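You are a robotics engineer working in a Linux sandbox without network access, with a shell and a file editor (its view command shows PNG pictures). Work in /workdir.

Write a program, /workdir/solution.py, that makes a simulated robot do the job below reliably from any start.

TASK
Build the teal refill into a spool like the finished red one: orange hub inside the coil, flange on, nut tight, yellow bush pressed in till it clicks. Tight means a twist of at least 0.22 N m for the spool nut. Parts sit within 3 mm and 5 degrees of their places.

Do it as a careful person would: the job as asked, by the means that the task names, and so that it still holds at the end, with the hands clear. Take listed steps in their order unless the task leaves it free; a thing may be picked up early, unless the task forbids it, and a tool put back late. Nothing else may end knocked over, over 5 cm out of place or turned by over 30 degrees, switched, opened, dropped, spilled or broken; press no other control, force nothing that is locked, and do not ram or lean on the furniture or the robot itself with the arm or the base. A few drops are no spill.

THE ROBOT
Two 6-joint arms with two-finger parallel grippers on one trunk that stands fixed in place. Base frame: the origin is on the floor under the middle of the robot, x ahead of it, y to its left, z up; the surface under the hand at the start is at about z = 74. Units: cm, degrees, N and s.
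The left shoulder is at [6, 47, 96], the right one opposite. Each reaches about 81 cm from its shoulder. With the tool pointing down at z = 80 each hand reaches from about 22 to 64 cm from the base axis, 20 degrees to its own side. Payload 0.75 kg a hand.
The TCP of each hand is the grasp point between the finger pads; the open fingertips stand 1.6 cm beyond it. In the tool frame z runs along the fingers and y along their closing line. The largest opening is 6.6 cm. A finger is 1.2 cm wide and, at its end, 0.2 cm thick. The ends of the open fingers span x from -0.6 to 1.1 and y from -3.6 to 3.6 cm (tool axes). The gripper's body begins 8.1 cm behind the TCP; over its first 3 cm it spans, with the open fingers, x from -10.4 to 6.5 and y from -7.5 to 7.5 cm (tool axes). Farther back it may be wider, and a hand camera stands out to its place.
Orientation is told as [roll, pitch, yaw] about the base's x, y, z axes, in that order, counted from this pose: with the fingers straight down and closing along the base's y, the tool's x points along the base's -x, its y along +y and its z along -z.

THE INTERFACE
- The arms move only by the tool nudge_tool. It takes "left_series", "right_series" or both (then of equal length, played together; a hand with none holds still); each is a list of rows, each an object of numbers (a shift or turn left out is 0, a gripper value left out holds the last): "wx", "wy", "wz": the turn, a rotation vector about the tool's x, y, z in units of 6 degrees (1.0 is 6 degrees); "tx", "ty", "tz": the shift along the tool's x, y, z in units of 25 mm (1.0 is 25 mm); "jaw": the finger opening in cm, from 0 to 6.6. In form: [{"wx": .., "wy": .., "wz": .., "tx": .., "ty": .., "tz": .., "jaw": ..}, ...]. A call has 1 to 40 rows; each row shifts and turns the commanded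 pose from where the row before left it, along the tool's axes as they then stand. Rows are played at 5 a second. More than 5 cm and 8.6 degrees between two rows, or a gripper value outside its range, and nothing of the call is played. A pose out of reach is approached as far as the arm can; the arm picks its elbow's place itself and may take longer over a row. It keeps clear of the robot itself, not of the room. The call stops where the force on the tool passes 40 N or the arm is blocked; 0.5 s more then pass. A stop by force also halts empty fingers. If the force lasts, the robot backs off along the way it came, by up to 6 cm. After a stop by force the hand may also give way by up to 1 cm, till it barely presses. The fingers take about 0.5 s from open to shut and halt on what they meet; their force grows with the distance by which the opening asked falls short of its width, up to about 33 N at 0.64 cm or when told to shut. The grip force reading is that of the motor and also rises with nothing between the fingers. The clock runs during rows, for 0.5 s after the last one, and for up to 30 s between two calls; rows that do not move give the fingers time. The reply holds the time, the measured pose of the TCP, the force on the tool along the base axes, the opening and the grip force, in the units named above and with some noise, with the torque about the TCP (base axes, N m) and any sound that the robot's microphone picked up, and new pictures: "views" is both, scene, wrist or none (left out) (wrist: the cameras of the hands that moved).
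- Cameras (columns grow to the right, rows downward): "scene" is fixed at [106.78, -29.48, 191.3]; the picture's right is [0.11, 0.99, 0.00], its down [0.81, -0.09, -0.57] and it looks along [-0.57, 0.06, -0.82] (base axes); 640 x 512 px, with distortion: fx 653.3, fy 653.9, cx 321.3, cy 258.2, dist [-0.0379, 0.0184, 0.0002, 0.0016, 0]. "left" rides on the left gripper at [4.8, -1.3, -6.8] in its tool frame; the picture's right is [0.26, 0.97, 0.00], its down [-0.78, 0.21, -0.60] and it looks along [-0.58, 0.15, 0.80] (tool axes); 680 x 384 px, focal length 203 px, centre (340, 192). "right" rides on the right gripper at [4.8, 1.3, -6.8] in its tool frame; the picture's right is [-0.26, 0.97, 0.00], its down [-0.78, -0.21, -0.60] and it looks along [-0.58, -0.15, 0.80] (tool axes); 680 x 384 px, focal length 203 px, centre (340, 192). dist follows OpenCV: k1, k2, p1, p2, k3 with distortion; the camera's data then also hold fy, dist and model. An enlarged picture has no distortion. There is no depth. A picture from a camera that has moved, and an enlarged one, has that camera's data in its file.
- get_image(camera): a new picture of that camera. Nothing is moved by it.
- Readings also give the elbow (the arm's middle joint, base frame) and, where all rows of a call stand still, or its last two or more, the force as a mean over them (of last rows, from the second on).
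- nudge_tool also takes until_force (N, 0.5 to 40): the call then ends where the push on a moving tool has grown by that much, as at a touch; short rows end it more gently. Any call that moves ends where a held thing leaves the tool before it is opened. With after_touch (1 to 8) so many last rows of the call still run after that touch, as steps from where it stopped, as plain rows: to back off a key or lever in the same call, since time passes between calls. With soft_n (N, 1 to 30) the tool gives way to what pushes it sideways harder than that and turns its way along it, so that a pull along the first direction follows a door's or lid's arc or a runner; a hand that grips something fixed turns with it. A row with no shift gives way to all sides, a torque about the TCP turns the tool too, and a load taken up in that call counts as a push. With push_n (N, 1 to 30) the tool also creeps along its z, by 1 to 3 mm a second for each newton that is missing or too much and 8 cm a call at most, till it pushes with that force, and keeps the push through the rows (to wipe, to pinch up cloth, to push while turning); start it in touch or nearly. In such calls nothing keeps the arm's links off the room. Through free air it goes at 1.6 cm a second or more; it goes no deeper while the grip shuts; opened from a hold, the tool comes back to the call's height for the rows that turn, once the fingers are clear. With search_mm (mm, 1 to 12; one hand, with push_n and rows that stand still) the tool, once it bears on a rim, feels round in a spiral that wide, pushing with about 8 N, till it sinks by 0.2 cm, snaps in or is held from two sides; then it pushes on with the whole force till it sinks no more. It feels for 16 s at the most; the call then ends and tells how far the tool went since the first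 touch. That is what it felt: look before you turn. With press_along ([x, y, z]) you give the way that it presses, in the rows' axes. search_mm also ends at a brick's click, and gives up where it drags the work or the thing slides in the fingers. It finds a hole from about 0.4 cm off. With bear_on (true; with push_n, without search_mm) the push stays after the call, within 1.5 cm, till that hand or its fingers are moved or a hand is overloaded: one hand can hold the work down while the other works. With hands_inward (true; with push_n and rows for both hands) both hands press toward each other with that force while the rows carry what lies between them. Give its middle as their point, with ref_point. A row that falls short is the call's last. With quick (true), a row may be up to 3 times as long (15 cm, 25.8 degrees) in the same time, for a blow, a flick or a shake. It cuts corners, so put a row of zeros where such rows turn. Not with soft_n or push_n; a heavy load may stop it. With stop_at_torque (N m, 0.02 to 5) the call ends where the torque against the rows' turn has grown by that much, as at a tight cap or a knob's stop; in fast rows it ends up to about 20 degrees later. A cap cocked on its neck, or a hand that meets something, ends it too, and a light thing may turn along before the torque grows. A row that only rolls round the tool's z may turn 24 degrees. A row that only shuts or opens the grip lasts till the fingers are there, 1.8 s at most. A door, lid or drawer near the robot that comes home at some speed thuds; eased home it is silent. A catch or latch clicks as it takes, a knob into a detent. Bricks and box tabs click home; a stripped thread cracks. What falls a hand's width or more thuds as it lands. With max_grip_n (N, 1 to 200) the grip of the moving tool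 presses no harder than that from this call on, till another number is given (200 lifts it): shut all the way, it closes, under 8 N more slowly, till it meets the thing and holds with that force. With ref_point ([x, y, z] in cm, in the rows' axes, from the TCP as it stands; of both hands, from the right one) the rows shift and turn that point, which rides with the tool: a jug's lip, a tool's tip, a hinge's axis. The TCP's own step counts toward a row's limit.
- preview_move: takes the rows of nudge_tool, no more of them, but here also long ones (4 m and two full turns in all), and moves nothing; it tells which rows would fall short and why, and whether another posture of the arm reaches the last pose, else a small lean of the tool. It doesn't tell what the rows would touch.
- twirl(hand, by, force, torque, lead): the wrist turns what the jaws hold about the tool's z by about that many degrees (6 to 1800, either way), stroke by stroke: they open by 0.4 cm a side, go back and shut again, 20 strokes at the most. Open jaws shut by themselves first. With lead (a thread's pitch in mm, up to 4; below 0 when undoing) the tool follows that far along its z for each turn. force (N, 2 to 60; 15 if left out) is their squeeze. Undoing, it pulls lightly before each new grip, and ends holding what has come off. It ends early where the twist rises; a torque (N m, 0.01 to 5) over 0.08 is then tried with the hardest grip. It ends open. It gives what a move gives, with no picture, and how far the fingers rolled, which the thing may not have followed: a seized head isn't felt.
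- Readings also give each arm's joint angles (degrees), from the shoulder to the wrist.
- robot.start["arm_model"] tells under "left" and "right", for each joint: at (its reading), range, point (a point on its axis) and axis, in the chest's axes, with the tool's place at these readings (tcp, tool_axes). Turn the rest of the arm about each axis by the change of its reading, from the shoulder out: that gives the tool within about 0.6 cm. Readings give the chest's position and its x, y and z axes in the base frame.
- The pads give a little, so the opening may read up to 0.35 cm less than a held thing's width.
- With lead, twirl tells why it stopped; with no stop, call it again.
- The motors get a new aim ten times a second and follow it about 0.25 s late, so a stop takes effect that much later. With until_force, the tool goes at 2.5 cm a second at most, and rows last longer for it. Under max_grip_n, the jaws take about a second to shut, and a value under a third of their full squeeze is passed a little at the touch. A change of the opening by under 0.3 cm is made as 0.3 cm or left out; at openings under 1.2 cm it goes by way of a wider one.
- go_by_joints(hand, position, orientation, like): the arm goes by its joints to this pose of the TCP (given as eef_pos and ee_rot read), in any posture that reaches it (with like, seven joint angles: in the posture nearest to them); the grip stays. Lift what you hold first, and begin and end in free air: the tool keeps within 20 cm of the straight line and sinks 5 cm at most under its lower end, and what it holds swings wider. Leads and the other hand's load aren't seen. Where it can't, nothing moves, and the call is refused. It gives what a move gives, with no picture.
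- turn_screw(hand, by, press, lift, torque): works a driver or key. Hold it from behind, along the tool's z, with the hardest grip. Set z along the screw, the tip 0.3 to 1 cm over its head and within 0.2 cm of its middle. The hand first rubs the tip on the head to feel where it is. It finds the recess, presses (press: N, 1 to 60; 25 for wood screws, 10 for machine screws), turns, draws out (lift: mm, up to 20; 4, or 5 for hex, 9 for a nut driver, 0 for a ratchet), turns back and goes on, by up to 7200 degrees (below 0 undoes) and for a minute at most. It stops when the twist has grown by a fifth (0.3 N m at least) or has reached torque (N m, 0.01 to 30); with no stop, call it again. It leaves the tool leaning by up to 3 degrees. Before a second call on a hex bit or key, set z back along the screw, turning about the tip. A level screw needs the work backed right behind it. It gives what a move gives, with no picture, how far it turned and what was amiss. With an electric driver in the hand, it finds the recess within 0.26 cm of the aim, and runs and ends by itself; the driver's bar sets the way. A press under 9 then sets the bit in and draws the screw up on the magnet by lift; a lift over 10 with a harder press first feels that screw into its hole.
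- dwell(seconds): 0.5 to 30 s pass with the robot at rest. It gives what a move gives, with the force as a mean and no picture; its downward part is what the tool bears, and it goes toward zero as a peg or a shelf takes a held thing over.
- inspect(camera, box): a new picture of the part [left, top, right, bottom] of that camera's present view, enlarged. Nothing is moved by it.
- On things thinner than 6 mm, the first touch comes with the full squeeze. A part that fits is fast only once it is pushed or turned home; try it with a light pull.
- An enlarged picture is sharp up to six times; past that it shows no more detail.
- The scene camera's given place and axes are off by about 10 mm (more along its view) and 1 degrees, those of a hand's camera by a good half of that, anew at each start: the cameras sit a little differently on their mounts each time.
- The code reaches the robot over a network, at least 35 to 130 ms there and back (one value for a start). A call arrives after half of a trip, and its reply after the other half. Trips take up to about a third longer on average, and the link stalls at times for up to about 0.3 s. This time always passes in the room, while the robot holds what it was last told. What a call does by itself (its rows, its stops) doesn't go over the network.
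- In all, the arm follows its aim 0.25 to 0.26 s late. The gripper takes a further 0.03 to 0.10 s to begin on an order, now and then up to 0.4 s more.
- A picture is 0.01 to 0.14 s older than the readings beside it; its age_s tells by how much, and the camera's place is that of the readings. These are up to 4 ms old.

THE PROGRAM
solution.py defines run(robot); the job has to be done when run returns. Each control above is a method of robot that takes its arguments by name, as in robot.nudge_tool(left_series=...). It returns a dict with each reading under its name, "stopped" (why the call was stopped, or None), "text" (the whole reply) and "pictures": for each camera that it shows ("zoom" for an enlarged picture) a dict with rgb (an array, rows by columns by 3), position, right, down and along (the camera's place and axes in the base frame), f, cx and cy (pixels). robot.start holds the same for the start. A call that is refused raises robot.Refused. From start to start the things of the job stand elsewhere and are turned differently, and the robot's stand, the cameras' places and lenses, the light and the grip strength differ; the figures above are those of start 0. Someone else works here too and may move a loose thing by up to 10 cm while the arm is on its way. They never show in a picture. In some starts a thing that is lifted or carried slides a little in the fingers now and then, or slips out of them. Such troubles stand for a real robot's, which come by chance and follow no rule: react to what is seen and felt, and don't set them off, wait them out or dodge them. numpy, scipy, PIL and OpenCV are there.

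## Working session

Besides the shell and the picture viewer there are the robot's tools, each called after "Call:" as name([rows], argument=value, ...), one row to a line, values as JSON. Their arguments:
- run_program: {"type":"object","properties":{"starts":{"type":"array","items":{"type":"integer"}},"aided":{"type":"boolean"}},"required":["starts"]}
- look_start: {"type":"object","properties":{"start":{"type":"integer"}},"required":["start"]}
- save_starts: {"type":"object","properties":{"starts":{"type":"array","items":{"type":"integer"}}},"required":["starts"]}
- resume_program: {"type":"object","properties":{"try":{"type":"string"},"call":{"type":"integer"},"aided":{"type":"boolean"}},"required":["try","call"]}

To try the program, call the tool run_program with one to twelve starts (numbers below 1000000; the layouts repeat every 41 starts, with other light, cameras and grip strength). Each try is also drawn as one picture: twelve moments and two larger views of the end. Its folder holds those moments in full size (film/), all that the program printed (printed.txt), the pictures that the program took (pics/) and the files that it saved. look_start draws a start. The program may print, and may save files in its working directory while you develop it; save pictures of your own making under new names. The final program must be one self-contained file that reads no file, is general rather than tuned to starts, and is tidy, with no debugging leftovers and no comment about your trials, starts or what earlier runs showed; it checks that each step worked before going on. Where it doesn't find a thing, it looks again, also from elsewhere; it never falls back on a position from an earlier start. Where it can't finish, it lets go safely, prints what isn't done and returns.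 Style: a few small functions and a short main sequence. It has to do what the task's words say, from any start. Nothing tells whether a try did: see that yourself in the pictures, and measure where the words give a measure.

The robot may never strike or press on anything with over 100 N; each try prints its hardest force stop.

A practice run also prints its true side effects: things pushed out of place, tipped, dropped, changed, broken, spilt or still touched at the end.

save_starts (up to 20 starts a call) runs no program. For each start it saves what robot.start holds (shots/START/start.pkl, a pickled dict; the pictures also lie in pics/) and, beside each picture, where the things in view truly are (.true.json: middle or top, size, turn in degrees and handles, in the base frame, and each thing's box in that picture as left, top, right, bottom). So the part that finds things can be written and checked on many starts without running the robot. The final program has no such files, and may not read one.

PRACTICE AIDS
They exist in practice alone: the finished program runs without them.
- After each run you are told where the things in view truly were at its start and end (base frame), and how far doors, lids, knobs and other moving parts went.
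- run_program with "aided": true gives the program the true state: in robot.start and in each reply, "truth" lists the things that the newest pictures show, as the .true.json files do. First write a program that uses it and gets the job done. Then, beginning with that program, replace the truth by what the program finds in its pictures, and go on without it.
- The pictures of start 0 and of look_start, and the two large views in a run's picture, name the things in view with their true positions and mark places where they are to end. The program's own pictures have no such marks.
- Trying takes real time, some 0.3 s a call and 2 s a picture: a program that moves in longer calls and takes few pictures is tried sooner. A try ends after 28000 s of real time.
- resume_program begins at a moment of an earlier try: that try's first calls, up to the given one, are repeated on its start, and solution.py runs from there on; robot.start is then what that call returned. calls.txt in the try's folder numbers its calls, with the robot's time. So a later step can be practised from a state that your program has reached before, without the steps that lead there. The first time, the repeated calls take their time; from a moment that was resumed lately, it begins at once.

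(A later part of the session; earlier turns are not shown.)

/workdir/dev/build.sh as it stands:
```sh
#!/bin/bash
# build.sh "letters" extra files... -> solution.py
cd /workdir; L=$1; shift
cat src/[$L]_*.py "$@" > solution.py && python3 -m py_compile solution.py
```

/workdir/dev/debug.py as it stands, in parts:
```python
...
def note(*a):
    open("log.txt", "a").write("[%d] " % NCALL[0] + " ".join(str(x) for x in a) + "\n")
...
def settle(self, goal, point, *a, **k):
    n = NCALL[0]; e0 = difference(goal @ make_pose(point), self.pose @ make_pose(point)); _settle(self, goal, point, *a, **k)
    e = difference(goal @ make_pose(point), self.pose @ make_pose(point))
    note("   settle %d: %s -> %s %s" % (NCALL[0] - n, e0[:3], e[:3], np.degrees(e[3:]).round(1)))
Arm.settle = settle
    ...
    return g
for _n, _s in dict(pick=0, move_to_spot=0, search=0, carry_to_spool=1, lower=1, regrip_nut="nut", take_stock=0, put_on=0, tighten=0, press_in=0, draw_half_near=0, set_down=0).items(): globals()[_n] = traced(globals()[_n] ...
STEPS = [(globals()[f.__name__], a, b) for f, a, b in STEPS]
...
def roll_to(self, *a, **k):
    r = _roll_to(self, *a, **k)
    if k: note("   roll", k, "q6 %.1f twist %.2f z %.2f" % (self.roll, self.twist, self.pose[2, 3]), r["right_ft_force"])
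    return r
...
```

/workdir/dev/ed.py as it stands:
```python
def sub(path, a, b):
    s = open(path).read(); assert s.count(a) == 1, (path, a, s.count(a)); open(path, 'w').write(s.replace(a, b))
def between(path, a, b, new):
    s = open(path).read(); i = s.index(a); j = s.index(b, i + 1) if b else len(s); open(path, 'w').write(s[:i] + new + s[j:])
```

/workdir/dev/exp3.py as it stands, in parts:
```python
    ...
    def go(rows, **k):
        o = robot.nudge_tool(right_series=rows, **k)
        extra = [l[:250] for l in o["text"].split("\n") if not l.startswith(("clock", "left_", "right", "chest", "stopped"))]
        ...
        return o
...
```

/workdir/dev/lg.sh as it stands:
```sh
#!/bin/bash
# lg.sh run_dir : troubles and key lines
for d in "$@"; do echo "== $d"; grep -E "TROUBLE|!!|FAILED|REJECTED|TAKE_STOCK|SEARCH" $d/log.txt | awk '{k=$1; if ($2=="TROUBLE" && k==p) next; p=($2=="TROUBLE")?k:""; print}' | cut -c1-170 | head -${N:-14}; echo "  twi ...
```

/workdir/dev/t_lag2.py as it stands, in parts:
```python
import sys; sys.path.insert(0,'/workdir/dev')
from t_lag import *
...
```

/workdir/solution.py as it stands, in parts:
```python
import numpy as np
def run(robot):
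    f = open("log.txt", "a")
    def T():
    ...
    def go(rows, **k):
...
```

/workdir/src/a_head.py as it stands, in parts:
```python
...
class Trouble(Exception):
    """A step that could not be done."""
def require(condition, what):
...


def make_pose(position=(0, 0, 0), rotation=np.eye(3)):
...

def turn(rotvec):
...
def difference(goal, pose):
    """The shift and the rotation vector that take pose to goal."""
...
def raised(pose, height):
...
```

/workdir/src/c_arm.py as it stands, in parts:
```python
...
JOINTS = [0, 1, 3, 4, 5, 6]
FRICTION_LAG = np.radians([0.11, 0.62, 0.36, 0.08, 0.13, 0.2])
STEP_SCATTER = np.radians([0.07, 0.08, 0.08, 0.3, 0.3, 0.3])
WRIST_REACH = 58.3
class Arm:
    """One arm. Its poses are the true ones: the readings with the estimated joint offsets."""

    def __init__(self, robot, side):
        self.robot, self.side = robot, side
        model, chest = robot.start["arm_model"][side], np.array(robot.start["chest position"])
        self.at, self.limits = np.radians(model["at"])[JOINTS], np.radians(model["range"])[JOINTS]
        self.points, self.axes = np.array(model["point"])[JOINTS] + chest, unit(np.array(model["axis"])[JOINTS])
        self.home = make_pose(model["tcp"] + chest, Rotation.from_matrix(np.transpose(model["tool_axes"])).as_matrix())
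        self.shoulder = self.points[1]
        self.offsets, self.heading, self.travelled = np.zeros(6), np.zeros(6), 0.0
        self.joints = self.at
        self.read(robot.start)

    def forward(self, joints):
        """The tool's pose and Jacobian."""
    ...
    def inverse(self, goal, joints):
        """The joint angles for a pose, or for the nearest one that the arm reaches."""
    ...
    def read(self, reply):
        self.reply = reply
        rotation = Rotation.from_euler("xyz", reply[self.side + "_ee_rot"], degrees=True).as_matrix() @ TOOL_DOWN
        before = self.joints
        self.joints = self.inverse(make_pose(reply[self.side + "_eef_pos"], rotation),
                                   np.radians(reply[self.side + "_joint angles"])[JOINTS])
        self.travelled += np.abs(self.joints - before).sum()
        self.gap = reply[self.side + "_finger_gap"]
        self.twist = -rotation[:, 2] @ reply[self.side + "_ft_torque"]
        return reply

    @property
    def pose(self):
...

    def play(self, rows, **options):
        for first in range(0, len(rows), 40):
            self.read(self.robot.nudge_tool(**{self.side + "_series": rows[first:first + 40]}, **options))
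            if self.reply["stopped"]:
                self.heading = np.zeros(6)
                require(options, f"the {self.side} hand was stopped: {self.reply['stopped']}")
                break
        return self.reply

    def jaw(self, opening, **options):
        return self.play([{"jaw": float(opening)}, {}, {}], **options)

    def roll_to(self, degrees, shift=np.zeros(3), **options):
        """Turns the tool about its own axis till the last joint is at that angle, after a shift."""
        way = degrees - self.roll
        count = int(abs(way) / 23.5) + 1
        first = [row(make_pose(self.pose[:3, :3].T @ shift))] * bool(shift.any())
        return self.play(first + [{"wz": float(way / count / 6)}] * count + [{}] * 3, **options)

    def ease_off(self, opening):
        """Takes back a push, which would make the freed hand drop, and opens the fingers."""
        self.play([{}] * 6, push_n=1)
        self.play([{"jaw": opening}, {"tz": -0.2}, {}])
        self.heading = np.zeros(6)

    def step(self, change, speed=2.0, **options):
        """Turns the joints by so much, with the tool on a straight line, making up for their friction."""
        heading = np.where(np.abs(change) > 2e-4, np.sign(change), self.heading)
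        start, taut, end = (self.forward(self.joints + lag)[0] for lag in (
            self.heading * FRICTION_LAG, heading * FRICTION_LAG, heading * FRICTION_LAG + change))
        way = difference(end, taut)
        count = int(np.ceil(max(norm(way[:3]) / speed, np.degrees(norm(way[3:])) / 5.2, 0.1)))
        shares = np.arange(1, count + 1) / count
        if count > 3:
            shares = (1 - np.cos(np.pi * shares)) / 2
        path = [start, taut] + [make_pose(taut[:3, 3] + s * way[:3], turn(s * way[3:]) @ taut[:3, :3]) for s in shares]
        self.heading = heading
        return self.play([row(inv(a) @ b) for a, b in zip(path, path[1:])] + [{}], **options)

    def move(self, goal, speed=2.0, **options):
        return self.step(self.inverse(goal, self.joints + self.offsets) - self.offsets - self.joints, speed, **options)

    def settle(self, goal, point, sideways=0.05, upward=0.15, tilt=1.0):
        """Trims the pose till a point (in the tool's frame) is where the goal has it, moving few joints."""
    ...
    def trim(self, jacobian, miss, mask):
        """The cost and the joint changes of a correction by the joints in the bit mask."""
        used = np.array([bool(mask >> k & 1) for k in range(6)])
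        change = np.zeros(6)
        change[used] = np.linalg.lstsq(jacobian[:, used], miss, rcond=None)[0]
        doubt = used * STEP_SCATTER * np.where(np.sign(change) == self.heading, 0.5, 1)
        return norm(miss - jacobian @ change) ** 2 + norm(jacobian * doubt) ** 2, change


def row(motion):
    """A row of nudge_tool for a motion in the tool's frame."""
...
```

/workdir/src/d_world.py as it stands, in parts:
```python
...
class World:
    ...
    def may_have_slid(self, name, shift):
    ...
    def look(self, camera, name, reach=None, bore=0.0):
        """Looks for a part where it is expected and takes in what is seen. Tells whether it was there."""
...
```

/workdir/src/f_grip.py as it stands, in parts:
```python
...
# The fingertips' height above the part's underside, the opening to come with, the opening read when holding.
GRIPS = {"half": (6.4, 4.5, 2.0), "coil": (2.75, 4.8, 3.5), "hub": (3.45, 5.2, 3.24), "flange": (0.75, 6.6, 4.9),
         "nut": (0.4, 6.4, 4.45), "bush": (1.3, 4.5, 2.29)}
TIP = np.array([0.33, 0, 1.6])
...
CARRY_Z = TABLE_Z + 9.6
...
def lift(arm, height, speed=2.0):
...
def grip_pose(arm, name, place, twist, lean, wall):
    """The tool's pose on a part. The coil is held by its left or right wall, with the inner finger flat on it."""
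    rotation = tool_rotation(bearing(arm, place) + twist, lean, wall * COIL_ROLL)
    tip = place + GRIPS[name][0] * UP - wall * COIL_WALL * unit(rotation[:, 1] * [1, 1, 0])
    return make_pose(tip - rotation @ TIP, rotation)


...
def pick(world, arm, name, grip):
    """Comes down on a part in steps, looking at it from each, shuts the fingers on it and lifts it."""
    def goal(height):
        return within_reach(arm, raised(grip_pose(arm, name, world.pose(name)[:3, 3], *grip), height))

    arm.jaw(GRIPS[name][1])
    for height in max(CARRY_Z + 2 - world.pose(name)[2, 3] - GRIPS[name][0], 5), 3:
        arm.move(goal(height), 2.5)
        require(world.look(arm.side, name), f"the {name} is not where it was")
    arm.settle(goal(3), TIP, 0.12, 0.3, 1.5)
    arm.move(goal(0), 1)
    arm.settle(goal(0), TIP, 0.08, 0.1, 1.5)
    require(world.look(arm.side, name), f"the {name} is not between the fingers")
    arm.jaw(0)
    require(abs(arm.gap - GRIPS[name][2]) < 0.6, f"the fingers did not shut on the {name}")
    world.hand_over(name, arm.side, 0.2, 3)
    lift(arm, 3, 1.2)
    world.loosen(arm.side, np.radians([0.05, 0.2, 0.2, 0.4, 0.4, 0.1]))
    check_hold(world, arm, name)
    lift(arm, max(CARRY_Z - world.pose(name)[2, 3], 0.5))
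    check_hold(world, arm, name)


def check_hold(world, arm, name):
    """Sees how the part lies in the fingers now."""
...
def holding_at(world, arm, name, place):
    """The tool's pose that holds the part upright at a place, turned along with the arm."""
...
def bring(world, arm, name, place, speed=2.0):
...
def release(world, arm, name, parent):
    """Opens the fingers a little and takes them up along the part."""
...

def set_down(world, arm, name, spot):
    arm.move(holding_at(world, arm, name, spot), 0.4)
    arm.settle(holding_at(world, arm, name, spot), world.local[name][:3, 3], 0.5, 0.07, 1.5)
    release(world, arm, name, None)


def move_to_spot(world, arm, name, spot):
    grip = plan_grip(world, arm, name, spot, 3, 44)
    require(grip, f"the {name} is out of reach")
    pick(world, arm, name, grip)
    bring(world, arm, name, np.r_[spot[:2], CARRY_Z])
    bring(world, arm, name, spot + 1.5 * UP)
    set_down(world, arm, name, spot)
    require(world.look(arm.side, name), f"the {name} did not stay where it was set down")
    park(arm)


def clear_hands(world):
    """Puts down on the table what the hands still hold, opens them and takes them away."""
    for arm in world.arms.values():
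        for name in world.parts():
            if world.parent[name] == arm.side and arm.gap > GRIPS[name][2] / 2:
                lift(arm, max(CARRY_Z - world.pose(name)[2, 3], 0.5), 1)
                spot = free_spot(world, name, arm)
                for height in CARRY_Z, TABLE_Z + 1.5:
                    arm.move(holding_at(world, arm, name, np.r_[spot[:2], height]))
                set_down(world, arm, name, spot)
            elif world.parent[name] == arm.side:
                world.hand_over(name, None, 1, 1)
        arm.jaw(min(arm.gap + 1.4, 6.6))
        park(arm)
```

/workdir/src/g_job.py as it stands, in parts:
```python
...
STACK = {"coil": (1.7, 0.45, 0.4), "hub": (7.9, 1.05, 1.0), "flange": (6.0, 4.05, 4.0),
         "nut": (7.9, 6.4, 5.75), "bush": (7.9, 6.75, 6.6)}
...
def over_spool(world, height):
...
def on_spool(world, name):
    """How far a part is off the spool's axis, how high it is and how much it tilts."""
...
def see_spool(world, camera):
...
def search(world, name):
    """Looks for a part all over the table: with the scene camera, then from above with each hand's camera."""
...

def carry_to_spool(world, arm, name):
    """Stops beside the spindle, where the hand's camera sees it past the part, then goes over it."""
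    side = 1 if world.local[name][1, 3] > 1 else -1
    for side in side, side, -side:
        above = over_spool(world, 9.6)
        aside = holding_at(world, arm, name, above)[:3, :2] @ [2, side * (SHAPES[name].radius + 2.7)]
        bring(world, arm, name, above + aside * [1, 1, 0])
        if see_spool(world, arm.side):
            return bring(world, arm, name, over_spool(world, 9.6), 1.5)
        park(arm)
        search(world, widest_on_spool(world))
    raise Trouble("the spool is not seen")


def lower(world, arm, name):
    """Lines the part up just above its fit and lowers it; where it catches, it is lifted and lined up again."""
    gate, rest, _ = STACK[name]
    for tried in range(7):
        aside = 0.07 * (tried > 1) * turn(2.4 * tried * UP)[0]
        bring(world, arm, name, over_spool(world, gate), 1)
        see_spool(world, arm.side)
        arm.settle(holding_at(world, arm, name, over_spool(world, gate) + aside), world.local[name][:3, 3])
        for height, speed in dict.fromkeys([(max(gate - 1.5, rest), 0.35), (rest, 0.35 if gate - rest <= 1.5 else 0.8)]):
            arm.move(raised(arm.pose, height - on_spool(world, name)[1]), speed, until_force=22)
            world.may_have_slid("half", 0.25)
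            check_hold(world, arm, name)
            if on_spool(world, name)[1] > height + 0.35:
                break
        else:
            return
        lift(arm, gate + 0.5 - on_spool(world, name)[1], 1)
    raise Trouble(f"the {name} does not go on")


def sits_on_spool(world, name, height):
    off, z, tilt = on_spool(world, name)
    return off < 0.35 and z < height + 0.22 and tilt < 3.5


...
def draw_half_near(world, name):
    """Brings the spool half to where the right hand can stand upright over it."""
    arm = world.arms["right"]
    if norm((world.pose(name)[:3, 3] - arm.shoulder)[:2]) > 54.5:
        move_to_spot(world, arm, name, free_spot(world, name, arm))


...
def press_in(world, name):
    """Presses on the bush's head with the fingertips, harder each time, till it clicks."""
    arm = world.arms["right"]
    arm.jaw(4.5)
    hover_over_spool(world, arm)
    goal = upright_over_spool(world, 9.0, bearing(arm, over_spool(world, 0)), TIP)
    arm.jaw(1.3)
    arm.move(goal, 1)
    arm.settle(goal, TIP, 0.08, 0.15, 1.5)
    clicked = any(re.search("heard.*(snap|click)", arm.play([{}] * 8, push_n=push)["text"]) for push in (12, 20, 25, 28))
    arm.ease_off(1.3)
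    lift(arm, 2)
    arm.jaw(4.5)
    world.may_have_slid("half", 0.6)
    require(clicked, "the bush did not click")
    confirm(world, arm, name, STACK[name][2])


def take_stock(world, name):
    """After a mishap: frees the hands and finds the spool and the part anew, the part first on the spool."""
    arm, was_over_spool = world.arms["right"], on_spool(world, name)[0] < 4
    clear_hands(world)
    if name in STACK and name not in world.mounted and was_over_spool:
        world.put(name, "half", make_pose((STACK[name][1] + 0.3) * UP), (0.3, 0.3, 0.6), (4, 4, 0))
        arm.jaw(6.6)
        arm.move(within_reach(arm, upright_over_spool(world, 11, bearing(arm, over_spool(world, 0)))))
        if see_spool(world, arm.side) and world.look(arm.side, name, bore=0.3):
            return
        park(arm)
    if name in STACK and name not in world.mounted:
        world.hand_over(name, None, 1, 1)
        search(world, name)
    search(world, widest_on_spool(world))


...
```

```bash
cd /workdir && grep -n "left the tool" -B3 runs/018_start0/log.txt runs/018_start1/log.txt runs/010_start44/log.txt runs/011_start44/log.txt | cut -c1-170 | head -30; cp -r src dev/src_019
cat > dev/e1.py <<'EOF'
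import sys; sys.path.insert(0, '/workdir/dev')
from ed import *
A = '/workdir/src/c_arm.py'
sub(A, "FRICTION_LAG = np.radians([0.11, 0.62, 0.36, 0.08, 0.13, 0.2])", "FRICTION_LAG = np.radians([0.1, 0.82, 0.37, 0.05, 0.12, 0.1])")
sub(A, '''    """One arm. Its poses are the true ones: the readings with the estimated joint offsets."""''',
'''    """One arm. Its poses are the true ones: the readings with the estimated joint offsets.

    A joint moves only once its command leads it by the lag that its friction causes.
    """''')
sub(A, "self.offsets, self.heading, self.travelled = np.zeros(6), np.zeros(6), 0.0\n        self.joints = self.at",
       "self.offsets, self.lead, self.lag = np.zeros(6), np.zeros(6), FRICTION_LAG\n        self.joints, self.travelled, self.heard_click = self.at, 0.0, False")
between(A, "    def play(self", "    def move(self", '''    def play(self, rows, **options):
        """Plays rows and tells whether they ran to their end."""
        for first in range(0, len(rows), 40):
            self.read(self.robot.nudge_tool(**{self.side + "_series": rows[first:first + 40]}, **options))
            self.heard_click |= bool(re.search("heard.*(snap|click)", self.reply["text"]))
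            if self.reply["stopped"]:
                self.lead = np.zeros(6)
                require(options, f"the {self.side} hand was stopped: {self.reply['stopped']}")
                return False
        return True

    def jaw(self, opening):
        self.play([{"jaw": float(opening)}, {}, {}])

    def roll_to(self, degrees, shift=np.zeros(3), **options):
        """Turns the tool about its own axis till the last joint is at that angle, after a shift."""
        way = degrees - self.roll
        count = int(abs(way) / 23.5) + 1
        first = [row(make_pose(self.pose[:3, :3].T @ shift))] * bool(shift.any())
        self.play(first + [{"wz": float(way / count / 6)}] * count + [{}] * 3, **options)

    def ease_off(self, opening):
        """Takes back a push, which would make the freed hand drop, and opens the fingers."""
        self.play([{}] * 6, push_n=1)
        self.play([{"jaw": opening}, {"tz": -0.2}, {}])
        self.lead = np.zeros(6)

    def relax(self):
        """Sets the command where the arm is, so that it no longer leans on what it has touched."""
        self.play([row(inv(self.forward(self.joints + self.lead)[0]) @ self.forward(self.joints)[0]), {}])
        self.lead = np.zeros(6)

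    def step(self, change, speed=2.0, free=True, **options):
        """Turns the joints by so much, with the tool on a straight line, making up for their friction.
        A move through free air also tells how great that friction is."""
        before, way = self.joints, np.sign(change) * (np.abs(change) > 2e-4)
        lead = np.where(way, way * np.maximum(way * self.lead, self.lag), self.lead)
        start, taut, end = (self.forward(before + ahead)[0] for ahead in (self.lead, lead, lead + change))
        motion = difference(end, taut)
        count = int(np.ceil(max(norm(motion[:3]) / speed, np.degrees(norm(motion[3:])) / 5.2, 0.1)))
        shares = np.arange(1, count + 1) / count
        if count > 3:
            shares = (1 - np.cos(np.pi * shares)) / 2
        path = [start, taut] + [make_pose(taut[:3, 3] + s * motion[:3], turn(s * motion[3:]) @ taut[:3, :3]) for s in shares]
        if self.play([row(inv(a) @ b) for a, b in zip(path, path[1:])] + [{}], **options):
            lead = lead + change - (self.joints - before)
            slid = free & (way * (self.joints - before) > np.radians(0.12))
            telling = slid & (way * self.lead < -0.7 * self.lag) & (np.abs(change).max() < np.radians(9))
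            self.lag = np.clip(self.lag + 0.2 * telling * (way * lead - self.lag), FRICTION_LAG / 2, 1.8 * FRICTION_LAG)
            self.lead = np.where(slid, np.sign(lead) * self.lag, lead)

''')
sub(A, "        return self.step(self.inverse(goal, self.joints + self.offsets) - self.offsets - self.joints, speed, **options)",
       "        self.step(self.inverse(goal, self.joints + self.offsets) - self.offsets - self.joints, speed, **options)")
sub(A, "doubt = used * STEP_SCATTER * np.where(np.sign(change) == self.heading, 0.5, 1)",
       "doubt = used * (STEP_SCATTER / 2 + 0.15 * np.maximum(self.lag - np.sign(change) * self.lead, 0))")
sub(A, "STEP_SCATTER = np.radians([0.07, 0.08, 0.08, 0.3, 0.3, 0.3])", "STEP_SCATTER = np.radians([0.04, 0.04, 0.04, 0.2, 0.2, 0.2])")
sub(A, "STEP_SCATTER / 2 + 0.15", "STEP_SCATTER + 0.15")
sub(A, "        self.twist = -rotation[:, 2] @ reply[self.side + \"_ft_torque\"]\n        return reply\n", "        self.twist = -rotation[:, 2] @ reply[self.side + \"_ft_torque\"]\n")

F = '/workdir/src/f_grip.py'
sub(F, '"hub": (3.45, 5.2, 3.24)', '"hub": (3.6, 5.2, 3.24)')
sub(F, "tip = place + GRIPS[name][0] * UP - wall", "tip = place + (GRIPS[name][0] + 0.5 * np.sin(np.radians(lean))) * UP - wall")
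sub(F, '''    arm.settle(goal(0), TIP, 0.08, 0.1, 1.5)
    require(world.look(arm.side, name), f"the {name} is not between the fingers")
''', '''    require(world.look(arm.side, name), f"the {name} is not between the fingers")
    arm.settle(goal(0), TIP, 0.08, 0.1, 1.5)
''')
between(F, "def set_down(", "def move_to_spot(", '''def set_down(world, arm, name, spot):
    """Lowers the part in small steps till the table holds it up, and lets it go."""
    arm.settle(holding_at(world, arm, name, spot + 0.9 * UP), world.local[name][:3, 3], 0.4, 0.25, 0.8)
    held_up = 0
    while held_up < 0.3 and world.pose(name)[2, 3] > TABLE_Z - 1.2:
        aim = raised(arm.pose, -0.35)
        arm.move(aim, free=False)
        held_up = max(held_up + arm.pose[2, 3] - aim[2, 3] - 0.08, 0)
    arm.relax()
    release(world, arm, name, None)


''')
sub(F, "bring(world, arm, name, spot + 1.5 * UP)", "bring(world, arm, name, spot + 1.6 * UP)")
sub(F, "for height in CARRY_Z, TABLE_Z + 1.5:", "for height in CARRY_Z, TABLE_Z + 1.6:")

G = '/workdir/src/g_job.py'
between(G, "def lower(", "def sits_on_spool(", '''def sink(world, arm, name, height, speed):
    """Lowers the held part to a height on the spool. Tells whether it got there."""
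    arm.move(raised(arm.pose, height - on_spool(world, name)[1]), speed, free=False, until_force=22)
    world.may_have_slid("half", 0.25)
    check_hold(world, arm, name)
    return on_spool(world, name)[1] < height + 0.35


def feel_for_fit(world, arm, name, height):
    """Moves a part that has caught round in a spiral. Tells whether it then sank to that height."""
    arm.relax()
    arm.play([{}] * 3, push_n=5, search_mm=4, press_along=(-arm.pose[2, :3]).tolist())
    world.may_have_slid("half", 0.4)
    check_hold(world, arm, name)
    see_spool(world, arm.side)
    return on_spool(world, name)[1] < height + 0.35


def lower(world, arm, name):
    """Lines the part up just above its fit and lowers it; where it catches, it feels for the fit."""
    gate, rest, _ = STACK[name]
    stages = {rest: 0.8, max(gate - 1.5, rest): 0.35}
    for _ in range(4):
        bring(world, arm, name, over_spool(world, gate + 0.6), 1)
        see_spool(world, arm.side)
        arm.settle(holding_at(world, arm, name, over_spool(world, gate)), world.local[name][:3, 3], upward=0.2)
        if all(on_spool(world, name)[1] < height + 0.15 or sink(world, arm, name, height, stages[height])
               or feel_for_fit(world, arm, name, height) for height in reversed(stages)):
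            return arm.relax()
        lift(arm, gate + 1.6 - on_spool(world, name)[1], 1)
    raise Trouble(f"the {name} does not go on")


''')
sub(G, '''    clicked = any(re.search("heard.*(snap|click)", arm.play([{}] * 8, push_n=push)["text"]) for push in (12, 20, 25, 28))
''', '''    for push in 12, 20, 25, 28:
        arm.play([{}] * 8, push_n=push)
        if arm.heard_click:
            break
''')
sub(G, 'require(clicked, "the bush did not click")', 'require(arm.heard_click, "the bush did not click")')
sub(G, '''    arm, was_over_spool = world.arms["right"], on_spool(world, name)[0] < 4
    clear_hands(world)
    if name in STACK and name not in world.mounted and was_over_spool:''', '''    arm = world.arms["right"]
    clear_hands(world)
    if name in STACK and name not in world.mounted and on_spool(world, name)[0] < 4:''')
D = '/workdir/dev/debug.py'
sub(D, '''note("   roll", k, "q6 %.1f twist %.2f z %.2f" % (self.roll, self.twist, self.pose[2, 3]), r["right_ft_force"])''',
       '''note("   roll", k, "q6 %.1f twist %.2f z %.2f" % (self.roll, self.twist, self.pose[2, 3]), self.reply["right_ft_force"])''')
sub(D, "set_down=0)", "set_down=0, sink=1, feel_for_fit=1)")
sub(D, '''note("   settle %d: %s -> %s %s" % (NCALL[0] - n, e0[:3], e[:3], np.degrees(e[3:]).round(1)))''',
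       '''note("   settle %d: %s -> %s %s lag %s" % (NCALL[0] - n, e0[:3], e[:3], np.degrees(e[3:]).round(1), np.degrees(self.lag)[1:3]))''')
EOF
python3 dev/e1.py && dev/build.sh abcdefg dev/debug.py; grep -n "heading" src/*.py
```

```text
runs/018_start0/log.txt-16-[25]    settle 5: [ 0.16 -0.07  0.03] -> [ 0.01 -0.06  0.08] [0.5 0.6 0. ]
runs/018_start0/log.txt-17-[26]    fit012 wrist coil sh0.90 n245 b1.00 reach0.4 d[ 0.    0.02 -0.04] tilt[-0.05 -0.02]
runs/018_start0/log.txt-18-[29]    fit013 wrist coil sh0.85 n193 b0.92 reach1.3 d[-0.15  0.22  0.02] tilt[-0.24  0.23]
runs/018_start0/log.txt:19:[30]   !! nudge_tool {} stopped in row 5 (right hand): the held thing left the tool; the commanded pose is now the measured one []
runs/018_start0/log.txt:20:[30] TROUBLE in pick the right hand was stopped: stopped in row 5 (right hand): the held thing left the tool; the commanded pose is now the mea
runs/018_start0/log.txt:21:[30] TROUBLE in put_on the right hand was stopped: stopped in row 5 (right hand): the held thing left the tool; the commanded pose is now the m
--
runs/018_start1/log.txt-16-[26]    settle 5: [-0.15 -0.18 -0.52] -> [-0.21 -0.09 -0.2 ] [-0.3  0.3  0.7]
runs/018_start1/log.txt-17-[27]    fit012 wrist coil sh0.81 n191 b1.00 reach0.5 d[ 0.01  0.08 -0.  ] tilt[0.05 0.15]
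runs/018_start1/log.txt-18-[30]    fit013 wrist coil sh0.89 n188 b1.00 reach1.3 d[0.28 0.1  0.06] tilt[-0.36  1.13]
runs/018_start1/log.txt:19:[31]   !! nudge_tool {} stopped in row 5 (right hand): the held thing left the tool; the commanded pose is now the measured one []
runs/018_start1/log.txt:20:[31] TROUBLE in pick the right hand was stopped: stopped in row 5 (right hand): the held thing left the tool; the commanded pose is now the mea
runs/018_start1/log.txt:21:[31] TROUBLE in put_on the right hand was stopped: stopped in row 5 (right hand): the held thing left the tool; the commanded pose is now the m
--
runs/010_start44/log.txt-23-[19]    fit012 wrist coil sh0.93 n258 b1.00 reach0.4 d[-0.04  0.01  0.01] tilt[-0.17 -0.03]
runs/010_start44/log.txt-24-[21]    fit013 wrist coil sh0.95 n226 b1.00 reach1.0 d[-0.06 -0.02 -0.  ] tilt[-0.16  0.04]
runs/010_start44/log.txt-25-[23]    fit014 wrist coil sh0.95 n223 b1.00 reach1.0 d[ 0.01 -0.    0.  ] tilt[-1.04  0.71]
runs/010_start44/log.txt:26:[24]   !! nudge_tool {} stopped in row 6 (right hand): the held thing left the tool; the commanded pose is now the measured one ['stopped in r
--
runs/011_start44/log.txt-50-[63]    fit027 wrist hub sh0.91 n246 b1.00 reach0.4 d[-0.01 -0.02  0.02] tilt[ 0.09 -0.01]
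runs/011_start44/log.txt-51-[65]    fit028 wrist hub sh0.93 n213 b1.00 reach1.0 d[ 0.03 -0.02  0.07] tilt[ 0.15 -0.05]
runs/011_start44/log.txt-52-[67]    fit029 wrist hub sh0.90 n207 b0.93 reach0.9 d[-0.    0.01  0.  ] tilt[-0.24  0.48]
runs/011_start44/log.txt:53:[68]   !! nudge_tool {} stopped in row 6 (right hand): the held thing left the tool; the commanded pose is now the measured one ['stopped in r
```

```bash
cd /workdir && python3 - <<'EOF'
import sys; sys.path.insert(0, '/workdir/dev')
from ed import *
sub('/workdir/src/g_job.py', "        carry_to_spool(world, arm, name)\n        lower(", "        carry_to_spool(world, arm, name)\n        arm.heard_click = False\n        lower(")
EOF
dev/build.sh abcdefg dev/debug.py
```

```text
(no output)
```

Call:
run_program(starts=[0,7,4,8,9,10], aided=true)

```text
start 0: the program ran to its end; ended at 474 s after 392 calls; force stops 0; side effects: none; picture: runs/021_start0/film.png
truly, at the start (base frame, cm): empty spool half middle [49.3, -26.8, 77.8], turned 91.0 degrees; teal refill coil middle [43.3, -7.7, 75.8], turned -95.0 degrees; orange hub middle [47.6, 7.0, 76.7], turned -90.0 degrees; top flange middle [43.9, -50.5, 74.9], turned -81.0 degrees; spool nut middle [40.3, 7.0, 75.1], turned -90.0 degrees; yellow bush middle [34.9, 7.0, 75.5], turned -90.0 degrees; purple parts tray middle [42.1, 7.0, 74.7], turned -90.0 degrees; finished red spool middle [69.7, -32.9, 78.3], turned -66.0 degrees
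truly, at the end (base frame, cm): empty spool half middle [52.2, -27.0, 77.8], turned -97.0 degrees; teal refill coil middle [52.2, -27.1, 76.2], turned 57.0 degrees; top flange middle [52.2, -27.0, 78.9], turned 125.0 degrees; spool nut middle [52.2, -27.0, 80.5], turned 42.0 degrees; yellow bush middle [44.5, -21.5, 75.2], turned 25.0 degrees; purple parts tray middle [42.1, 6.9, 74.7], turned -90.0 degrees
Stopped: the bush cannot be found. Not done: bush in the spindle, bush clicked home.

start 7: the program ran to its end; ended at 623 s after 504 calls; force stops 0; side effects: none; picture: runs/021_start7/film.png
truly, at the start (base frame, cm): empty spool half middle [49.9, -8.5, 77.8], turned -85.0 degrees; teal refill coil middle [50.6, 11.1, 75.8], turned 31.0 degrees; orange hub middle [58.8, 27.4, 76.7], turned -88.0 degrees; top flange middle [45.6, -27.6, 74.9], turned -56.0 degrees; spool nut middle [51.5, 27.2, 75.1], turned -88.0 degrees; yellow bush middle [46.1, 27.1, 75.5], turned -88.0 degrees; purple parts tray middle [53.3, 27.3, 74.7], turned -88.0 degrees
truly, at the end (base frame, cm): empty spool half middle [46.7, -11.8, 77.8], turned 64.0 degrees; teal refill coil middle [46.7, -11.9, 76.2], turned 149.0 degrees; orange hub middle [46.7, -11.7, 77.3], turned 10.0 degrees; top flange middle [46.7, -11.7, 78.9], turned 116.0 degrees; spool nut middle [46.7, -11.8, 80.5], turned 5.0 degrees; yellow bush middle [46.7, -11.8, 81.6], turned -169.0 degrees; purple parts tray middle [53.2, 27.3, 74.7], turned -89.0 degrees

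start 4: the program ran to its end; ended at 739 s after 563 calls; force stops 0; side effects: none; picture: runs/021_start4/film.png
truly, at the start (base frame, cm): empty spool half middle [50.0, -29.0, 77.8], turned -113.0 degrees; teal refill coil middle [47.2, -3.8, 75.8], turned 16.0 degrees; orange hub middle [57.9, 12.8, 76.7], turned -86.0 degrees; top flange middle [57.2, -48.8, 74.9], turned 97.0 degrees; spool nut middle [50.6, 12.3, 75.1], turned -86.0 degrees; yellow bush middle [45.2, 12.0, 75.5], turned -86.0 degrees; purple parts tray middle [52.4, 12.5, 74.7], turned -86.0 degrees
truly, at the end (base frame, cm): empty spool half middle [53.8, -27.0, 77.8], turned 120.0 degrees; teal refill coil middle [53.8, -27.0, 76.2], turned -131.0 degrees; orange hub middle [53.8, -26.9, 77.3], turned 142.0 degrees; top flange middle [53.8, -26.9, 78.9], turned 5.0 degrees; spool nut middle [53.8, -27.0, 80.5], turned 89.0 degrees; yellow bush middle [53.8, -27.0, 81.6], turned -137.0 degrees; purple parts tray middle [52.6, 12.7, 74.7], turned -86.0 degrees

start 8: the program ran to its end; ended at 484 s after 390 calls; force stops 0; side effects: none; picture: runs/021_start8/film.png
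truly, at the start (base frame, cm): empty spool half middle [43.4, -27.1, 77.8], turned -173.0 degrees; teal refill coil middle [38.3, -7.7, 75.8], turned -101.0 degrees; orange hub middle [48.2, 7.2, 76.7], turned -89.0 degrees; top flange middle [46.1, -52.2, 74.9], turned -1.0 degrees; spool nut middle [40.9, 7.1, 75.1], turned -89.0 degrees; yellow bush middle [35.5, 7.0, 75.5], turned -89.0 degrees; purple parts tray middle [42.7, 7.1, 74.7], turned -89.0 degrees; finished red spool middle [66.3, -38.8, 78.3], turned -81.0 degrees
truly, at the end (base frame, cm): empty spool half middle [44.7, -26.2, 77.8], turned -6.0 degrees; teal refill coil middle [44.6, -26.2, 76.2], turned 43.0 degrees; orange hub middle [44.7, -26.1, 77.3], turned -1.0 degrees; top flange middle [44.6, -26.2, 78.9], turned -135.0 degrees; spool nut middle [44.7, -26.2, 80.5], turned 40.0 degrees; yellow bush middle [44.7, -26.2, 81.6], turned -125.0 degrees; purple parts tray middle [42.6, 7.0, 74.7], turned -89.0 degrees; finished red spool middle [66.3, -38.8, 78.3], turned -81.0 degrees

start 9: the program ran to its end; ended at 402 s after 349 calls; force stops 0; side effects: none; picture: runs/021_start9/film.png
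truly, at the start (base frame, cm): empty spool half middle [46.1, -28.0, 77.8], turned -90.0 degrees; teal refill coil middle [51.3, -10.8, 75.8], turned 132.0 degrees; orange hub middle [48.1, 6.5, 76.7], turned -96.0 degrees; top flange middle [42.9, -50.2, 74.9], turned 171.0 degrees; spool nut middle [40.9, 7.3, 75.1], turned -96.0 degrees; yellow bush middle [35.5, 7.8, 75.5], turned -96.0 degrees; purple parts tray middle [42.7, 7.1, 74.7], turned -96.0 degrees
truly, at the end (base frame, cm): empty spool half middle [47.5, -28.1, 77.8], turned 68.0 degrees; teal refill coil middle [47.5, -28.1, 76.2], turned -83.0 degrees; orange hub middle [47.5, -28.1, 77.3], turned 7.0 degrees; top flange middle [47.4, -28.2, 78.9], turned -1.0 degrees; spool nut middle [47.5, -28.1, 80.5], turned 26.0 degrees; yellow bush middle [47.5, -28.1, 81.6], turned -134.0 degrees; purple parts tray middle [42.7, 7.1, 74.7], turned -96.0 degrees; finished red spool middle [66.5, -36.9, 78.3], turned -91.0 degrees

start 10: the program ran to its end; ended at 665 s after 517 calls; force stops 0; side effects: none; picture: runs/021_start10/film.png
truly, at the start (base frame, cm): empty spool half middle [58.8, -29.4, 77.8], turned -179.0 degrees; teal refill coil middle [55.8, -2.4, 75.8], turned 95.0 degrees; orange hub middle [58.1, 11.9, 76.7], turned -94.0 degrees; top flange middle [54.2, -48.0, 74.9], turned -32.0 degrees; spool nut middle [50.8, 12.4, 75.1], turned -94.0 degrees; yellow bush middle [45.4, 12.8, 75.5], turned -94.0 degrees; purple parts tray middle [52.6, 12.3, 74.7], turned -94.0 degrees
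truly, at the end (base frame, cm): empty spool half middle [57.9, -30.2, 77.8], turned 12.0 degrees; teal refill coil middle [57.8, -30.2, 76.2], turned -97.0 degrees; orange hub middle [57.8, -30.2, 77.3], turned 39.0 degrees; top flange middle [57.9, -30.2, 78.9], turned -168.0 degrees; spool nut middle [57.9, -30.2, 80.5], turned 34.0 degrees; yellow bush middle [57.9, -30.2, 81.6], turned -150.0 degrees; purple parts tray middle [52.6, 12.3, 74.7], turned -94.0 degrees
```

```bash
cd /workdir; N=12 dev/lg.sh runs/021_*
```

```text
== runs/021_start0
[156]   !! nudge_tool {'push_n': 5, 'search_mm': 4, 'press_along': [0.02279672473275379, -0.0007434517412109678, 0.9997398444700336]} stopped in row 3 (right hand): it sa
[293]   !! nudge_tool {} stopped in row 17 (right hand): the held thing left the tool; the commanded pose is now the measured one ['heard: thud']
[293] TROUBLE in carry_to_spool the right hand was stopped: stopped in row 17 (right hand): the held thing left the tool; the commanded pose is now the measured one
[293] TAKE_STOCK bush
[296] SEARCH bush
[326] TROUBLE in search the bush cannot be found
[326] TAKE_STOCK bush
[328] SEARCH bush
[358] TROUBLE in search the bush cannot be found
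[358] TAKE_STOCK bush
[360] SEARCH bush
[390] TROUBLE in search the bush cannot be found
  twists: | 0.10 | 0.12 | 0.09 | 0.43 | -0.03 0.01 0.16 0.29 0.25 0.46 0.58 
== runs/021_start10
[148]   !! nudge_tool {'until_force': 22} stopped in row 8 (right hand): the force on the tool changed by as much as was asked; the commanded pose now l []
[151]   !! nudge_tool {'push_n': 5, 'search_mm': 4, 'press_along': [0.040358087051656534, -0.0009716817570520468, 0.999184808053092]}  ['the right tool went since the fir
[165]   !! nudge_tool {'push_n': 5, 'search_mm': 4, 'press_along': [0.04219191087873195, -0.02283632838451801, 0.9988485094158752]} stopped in row 3 (right hand): it sank
[183]   !! nudge_tool {'push_n': 5, 'search_mm': 4, 'press_along': [0.33263467404162556, 0.021304881291106786, 0.9428150803091732]}  ['the right tool went since the first
[211] TROUBLE in pick the flange is not where it was
[211] TAKE_STOCK flange
[215] SEARCH flange
[217] SEARCH coil
[251]   !! nudge_tool {'push_n': 5, 'search_mm': 4, 'press_along': [0.0031524210607386883, 0.005626523037812116, 0.9999792020237023]} stopped in row 3 (right hand): it sa
[506]   !! nudge_tool {'push_n': 20}  ['heard: snap']
  twists: | 0.03 | 0.10 | 0.04 | 0.29 | -0.00 0.14 0.24 0.33 0.46 0.53 0.52 
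== runs/021_start4
[27]   !! nudge_tool {} stopped in row 4 (right hand): the held thing left the tool; the commanded pose is now the measured one []
[27] TROUBLE in pick the right hand was stopped: stopped in row 4 (right hand): the held thing left the tool; the commanded pose is now the measured one
[27] TAKE_STOCK coil
[31] SEARCH coil
[33] SEARCH half
[41] TROUBLE in pick the coil is not where it was
[41] TAKE_STOCK coil
[45] SEARCH coil
[47] SEARCH half
[151]   !! nudge_tool {} stopped in row 4 (right hand): the held thing left the tool; the commanded pose is now the measured one []
[151] TROUBLE in lower the right hand was stopped: stopped in row 4 (right hand): the held thing left the tool; the commanded pose is now the measured one
[151] TAKE_STOCK hub
  twists: | 0.04 | 0.04 | 0.01 | 0.36 | 0.11 0.24 0.53 0.56 
== runs/021_start7
[427]       REJECTED left bush
[427] TROUBLE in move_to_spot the bush did not stay where it was set down
[427] TAKE_STOCK bush
[431] SEARCH bush
[433] SEARCH flange
[470]   !! nudge_tool {'push_n': 5, 'search_mm': 4, 'press_along': [0.009050287655353517, 0.003509955631031166, 0.9999528851425071]}  ['the right tool went since the firs
[493]   !! nudge_tool {'push_n': 25}  ['heard: snap']
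  twists: | 0.08 | 0.01 | 0.03 | 0.34 | 0.12 0.35 0.35 0.37 0.48 0.49 0.43 0.39 0.46 0.48 
== runs/021_start8
[124]   !! nudge_tool {'push_n': 5, 'search_mm': 4, 'press_along': [0.04865375232339438, 0.0020472887352142475, 0.9988136067323514]} stopped in row 3 (right hand): it san
[126] TROUBLE in feel_for_fit the hub is not seen in the fingers
[126] TAKE_STOCK hub
[142] SEARCH hub
[144] SEARCH coil
[379]   !! nudge_tool {'push_n': 20}  ['heard: snap']
  twists: | -0.01 | 0.06 | -0.01 | 0.43 | -0.01 0.08 0.27 0.38 0.36 0.41 0.46 0.56 
== runs/021_start9
[107]       REJECTED right coil
[338]   !! nudge_tool {'push_n': 12}  ['heard: snap']
  twists: | -0.00 | 0.13 | 0.09 | 0.40 | -0.16 0.08 0.24 0.29 0.28 0.35 0.45 0.47 0.51 0.68 
```

```bash
cd /workdir && grep -E "^\[(28[2-9]|29[0-3])\]" runs/021_start0/calls.log | cut -c1-170; grep -E "^\[(28[2-9]|29[0-3])\]" runs/021_start0/log.txt | cut -c1-150; echo; grep -E "^\[(13[6-9]|14[0-9]|15[01])\]" runs/021_start4/calls.log | cut -c1-170;  grep -E "^\[(13[6-9]|14[0-9]|15[0-9]|16[0-5])\]" runs/021_start4/log.txt | cut -c1-150
```

```text
[283] t374.9 nudge r n3  p[35.07, 6.6, 77.65] r[0.9, -10.7, 59.8] F[3.1, 3.7, 5.1] T[-0.29, 0.08, 0.03] gap 4.45 gf 0.1
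[284] t376.2 nudge r n3  p[34.87, 6.22, 77.14] r[1.0, -9.3, 58.9] F[-10.8, -19.5, 4.0] T[0.3, -0.06, -0.03] gap 4.45 gf 0.1
[285] t377.4 nudge r n3  p[34.87, 6.2, 76.99] r[1.1, -9.5, 59.1] F[2.3, 4.1, -6.3] T[0.23, -0.17, 0.01] gap 4.45 gf 0.0
[286] t378.7 nudge r n3  p[35.05, 6.43, 77.9] r[1.0, -10.7, 59.1] F[14.3, 25.0, -6.2] T[-0.3, 0.05, 0.03] gap 4.45 gf 0.0
[287] t380.0 nudge r n3  p[35.29, 6.72, 77.79] r[1.2, -12.0, 59.2] F[10.5, 18.9, -5.3] T[-0.2, 0.23, -0.04] gap 4.45 gf 0.0
[288] t381.4 nudge r n3  p[35.29, 6.69, 77.83] r[1.1, -11.9, 59.2] F[4.2, 7.7, 0.1] T[0.21, -0.03, -0.04] gap 2.23 gf 32.9
[289] t383.1 nudge r n5  p[35.41, 6.8, 80.63] r[0.9, -12.0, 59.3] F[0.9, 0.5, -8.0] T[0.31, -0.06, -0.03] gap 2.23 gf 33.1
[291] t385.3 nudge r n6  p[35.45, 6.76, 87.22] r[1.0, -12.7, 59.3] F[0.9, 1.6, -6.7] T[0.23, -0.07, 0.04] gap 2.23 gf 32.8
[293] t390.0 nudge r n23  p[49.21, -23.72, 88.1] r[2.6, -13.1, 24.0] F[-2.9, -1.1, -1.5] T[0.17, -0.21, -0.01] gap 0.0 gf 25.2
[282]    fit107 wrist bush sh0.80 n115 b0.49 reach0.4 d[0.   0.03 0.03] tilt[-0.36  0.25]
[287]    settle 5: [ 0.03 -0.07 -0.12] -> [-0.21 -0.32 -0.14] [-1.5  0.6 -0.2] lag [0.75 0.41]
[290]    fit108 wrist bush sh0.74 n90 b0.60 reach1.1 d[ 0.05 -0.06 -0.02] tilt[ 0.09 -0.03]
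[292]    fit109 wrist bush sh0.91 n110 b0.82 reach0.7 d[-0.01 -0.    0.01] tilt[ 0.74 -0.13]
[292] CARRY_TO_SPOOL right bush
[293]   !! nudge_tool {} stopped in row 17 (right hand): the held thing left the tool; the commanded pose is now the measured one ['heard: thud']
[293] TROUBLE in carry_to_spool the right hand was stopped: stopped in row 17 (right hand): the held thing left the tool; the commanded pose is now th
[293]   REL carry_to_spool bush [-3.5   3.39 10.88] [ 2.22 -0.28] | T [-7.7  5.5  0.2] tilt 90 yaw 25.0; half [52.2, -27.0] yaw -97.0
[293] TROUBLE in put_on the right hand was stopped: stopped in row 17 (right hand): the held thing left the tool; the commanded pose is now the measur
[293] TAKE_STOCK bush

[136] t165.9 nudge r n3  p[38.79, -1.89, 79.0] r[-0.2, 0.6, 58.1] F[-2.1, -1.1, 3.3] T[-0.11, -0.02, 0.04] gap 5.25 gf 0.1
[137] t167.1 nudge r n3  p[38.76, -1.78, 78.78] r[0.0, 0.5, 58.5] F[-0.8, -1.6, 2.1] T[-0.19, 0.1, -0.01] gap 5.25 gf 0.0
[138] t168.3 nudge r n3  p[38.68, -1.87, 78.9] r[0.0, 1.0, 58.5] F[-11.6, -14.9, 0.5] T[0.35, -0.19, -0.01] gap 5.25 gf 0.0
[139] t169.5 nudge r n3  p[38.78, -1.76, 79.28] r[0.0, 1.0, 58.5] F[-11.0, -15.3, 0.5] T[0.33, -0.17, -0.01] gap 5.25 gf 0.1
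[140] t170.8 nudge r n3  p[38.8, -1.69, 79.27] r[0.0, 0.8, 58.5] F[4.4, 5.9, 2.8] T[-0.51, 0.27, 0.03] gap 3.19 gf 32.4
[141] t172.4 nudge r n5  p[38.8, -1.63, 82.22] r[0.1, 0.9, 58.5] F[-0.5, -0.5, -7.3] T[0.29, -0.19, -0.01] gap 3.19 gf 32.9
[143] t174.6 nudge r n6  p[38.86, -1.53, 88.79] r[0.1, 0.9, 58.5] F[0.5, 0.3, -7.5] T[0.33, -0.17, -0.01] gap 3.19 gf 33.4
[145] t179.4 nudge r n20  p[50.64, -34.73, 89.62] r[1.2, -0.6, 19.3] F[8.1, 2.3, -2.5] T[-0.1, -0.05, 0.02] gap 3.19 gf 32.9
[149] t182.0 nudge r n6  p[50.58, -29.32, 90.21] r[-0.6, -0.5, 25.3] F[-14.9, -5.5, -2.2] T[0.23, -0.35, 0.0] gap 3.19 gf 33.3
[151] t183.9 nudge r n4  p[50.8, -29.13, 88.88] r[-0.6, -0.5, 25.5] F[10.3, 3.0, 1.7] T[-0.17, 0.3, 0.0] gap 0.0 gf 25.1
[139]    settle 4: [-0.03  0.12  0.09] -> [ 0.04  0.03 -0.07] [ 0.3 -0.3 -0.2] lag [0.94 0.18]
[142]    fit046 wrist hub sh0.91 n211 b1.00 reach1.2 d[ 0.04  0.06 -0.  ] tilt[-0.4   0.07]
[144]    fit047 wrist hub sh0.89 n211 b0.96 reach0.9 d[-0.03  0.02 -0.52] tilt[-0.23  0.45]
[144] CARRY_TO_SPOOL right hub
[146]    fit048 wrist hub sh0.86 n202 b0.70 reach1.0 d[ 0.01  0.01 -0.05] tilt[ 1.65 -0.47]
[147]    fit049 wrist coil sh0.90 n206 b0.98 reach1.7 d[-0.07  0.09  0.04] tilt[0.35 0.04]
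[148]    fit050 wrist half sh0.90 n128 b1.00 reach0.6 d[ 0.   -0.13 -0.03] tilt[-0.65  0.27]
[150]    fit051 wrist hub sh0.89 n213 b0.77 reach1.0 d[-0.01  0.01 -0.31] tilt[ 0.13 -0.76]
[150]   REL carry_to_spool hub [ 0.12 -0.16 10.17] [ 0.16 -0.8 ] | T [ 0.1 -0.2 10.1] tilt 1 yaw -143.0; half [50.3, -29.1] yaw -113.0
[150] LOWER right hub
[151]   !! nudge_tool {} stopped in row 4 (right hand): the held thing left the tool; the commanded pose is now the measured one []
[151] TROUBLE in lower the right hand was stopped: stopped in row 4 (right hand): the held thing left the tool; the commanded pose is now the measured
[151]   REL lower hub [0.32 0.05 8.86] [ 0.17 -0.88] | T [ 17.9 -11.6   0. ] tilt 0 yaw -113.0; half [50.3, -29.1] yaw -113.0
[151] TROUBLE in put_on the right hand was stopped: stopped in row 4 (right hand): the held thing left the tool; the commanded pose is now the measure
[151] TAKE_STOCK hub
[157]    fit052 wrist coil sh0.90 n202 b0.95 reach1.0 d[ 0.01 -0.05  0.05] tilt[-0.05 -0.06]
[158]    fit053 wrist half sh0.97 n103 b1.00 reach0.4 d[0.   0.01 0.02] tilt[-0.02 -0.03]
[159]    fit054 wrist hub sh0.46 n84 b0.48 reach1.4 d[-0.28  0.09  0.12] tilt[0.86 1.91]
[159] PUT_ON hub
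[159] PICK right hub (np.float64(0.0), 0, 0)
[162]    fit055 wrist hub sh0.41 n76 b0.11 reach0.4 d[0.05 0.   0.02] tilt[-0.05  0.88]
[162] TROUBLE in pick the hub is not where it was
[162] TROUBLE in put_on the hub is not where it was
[162] TAKE_STOCK hub
```

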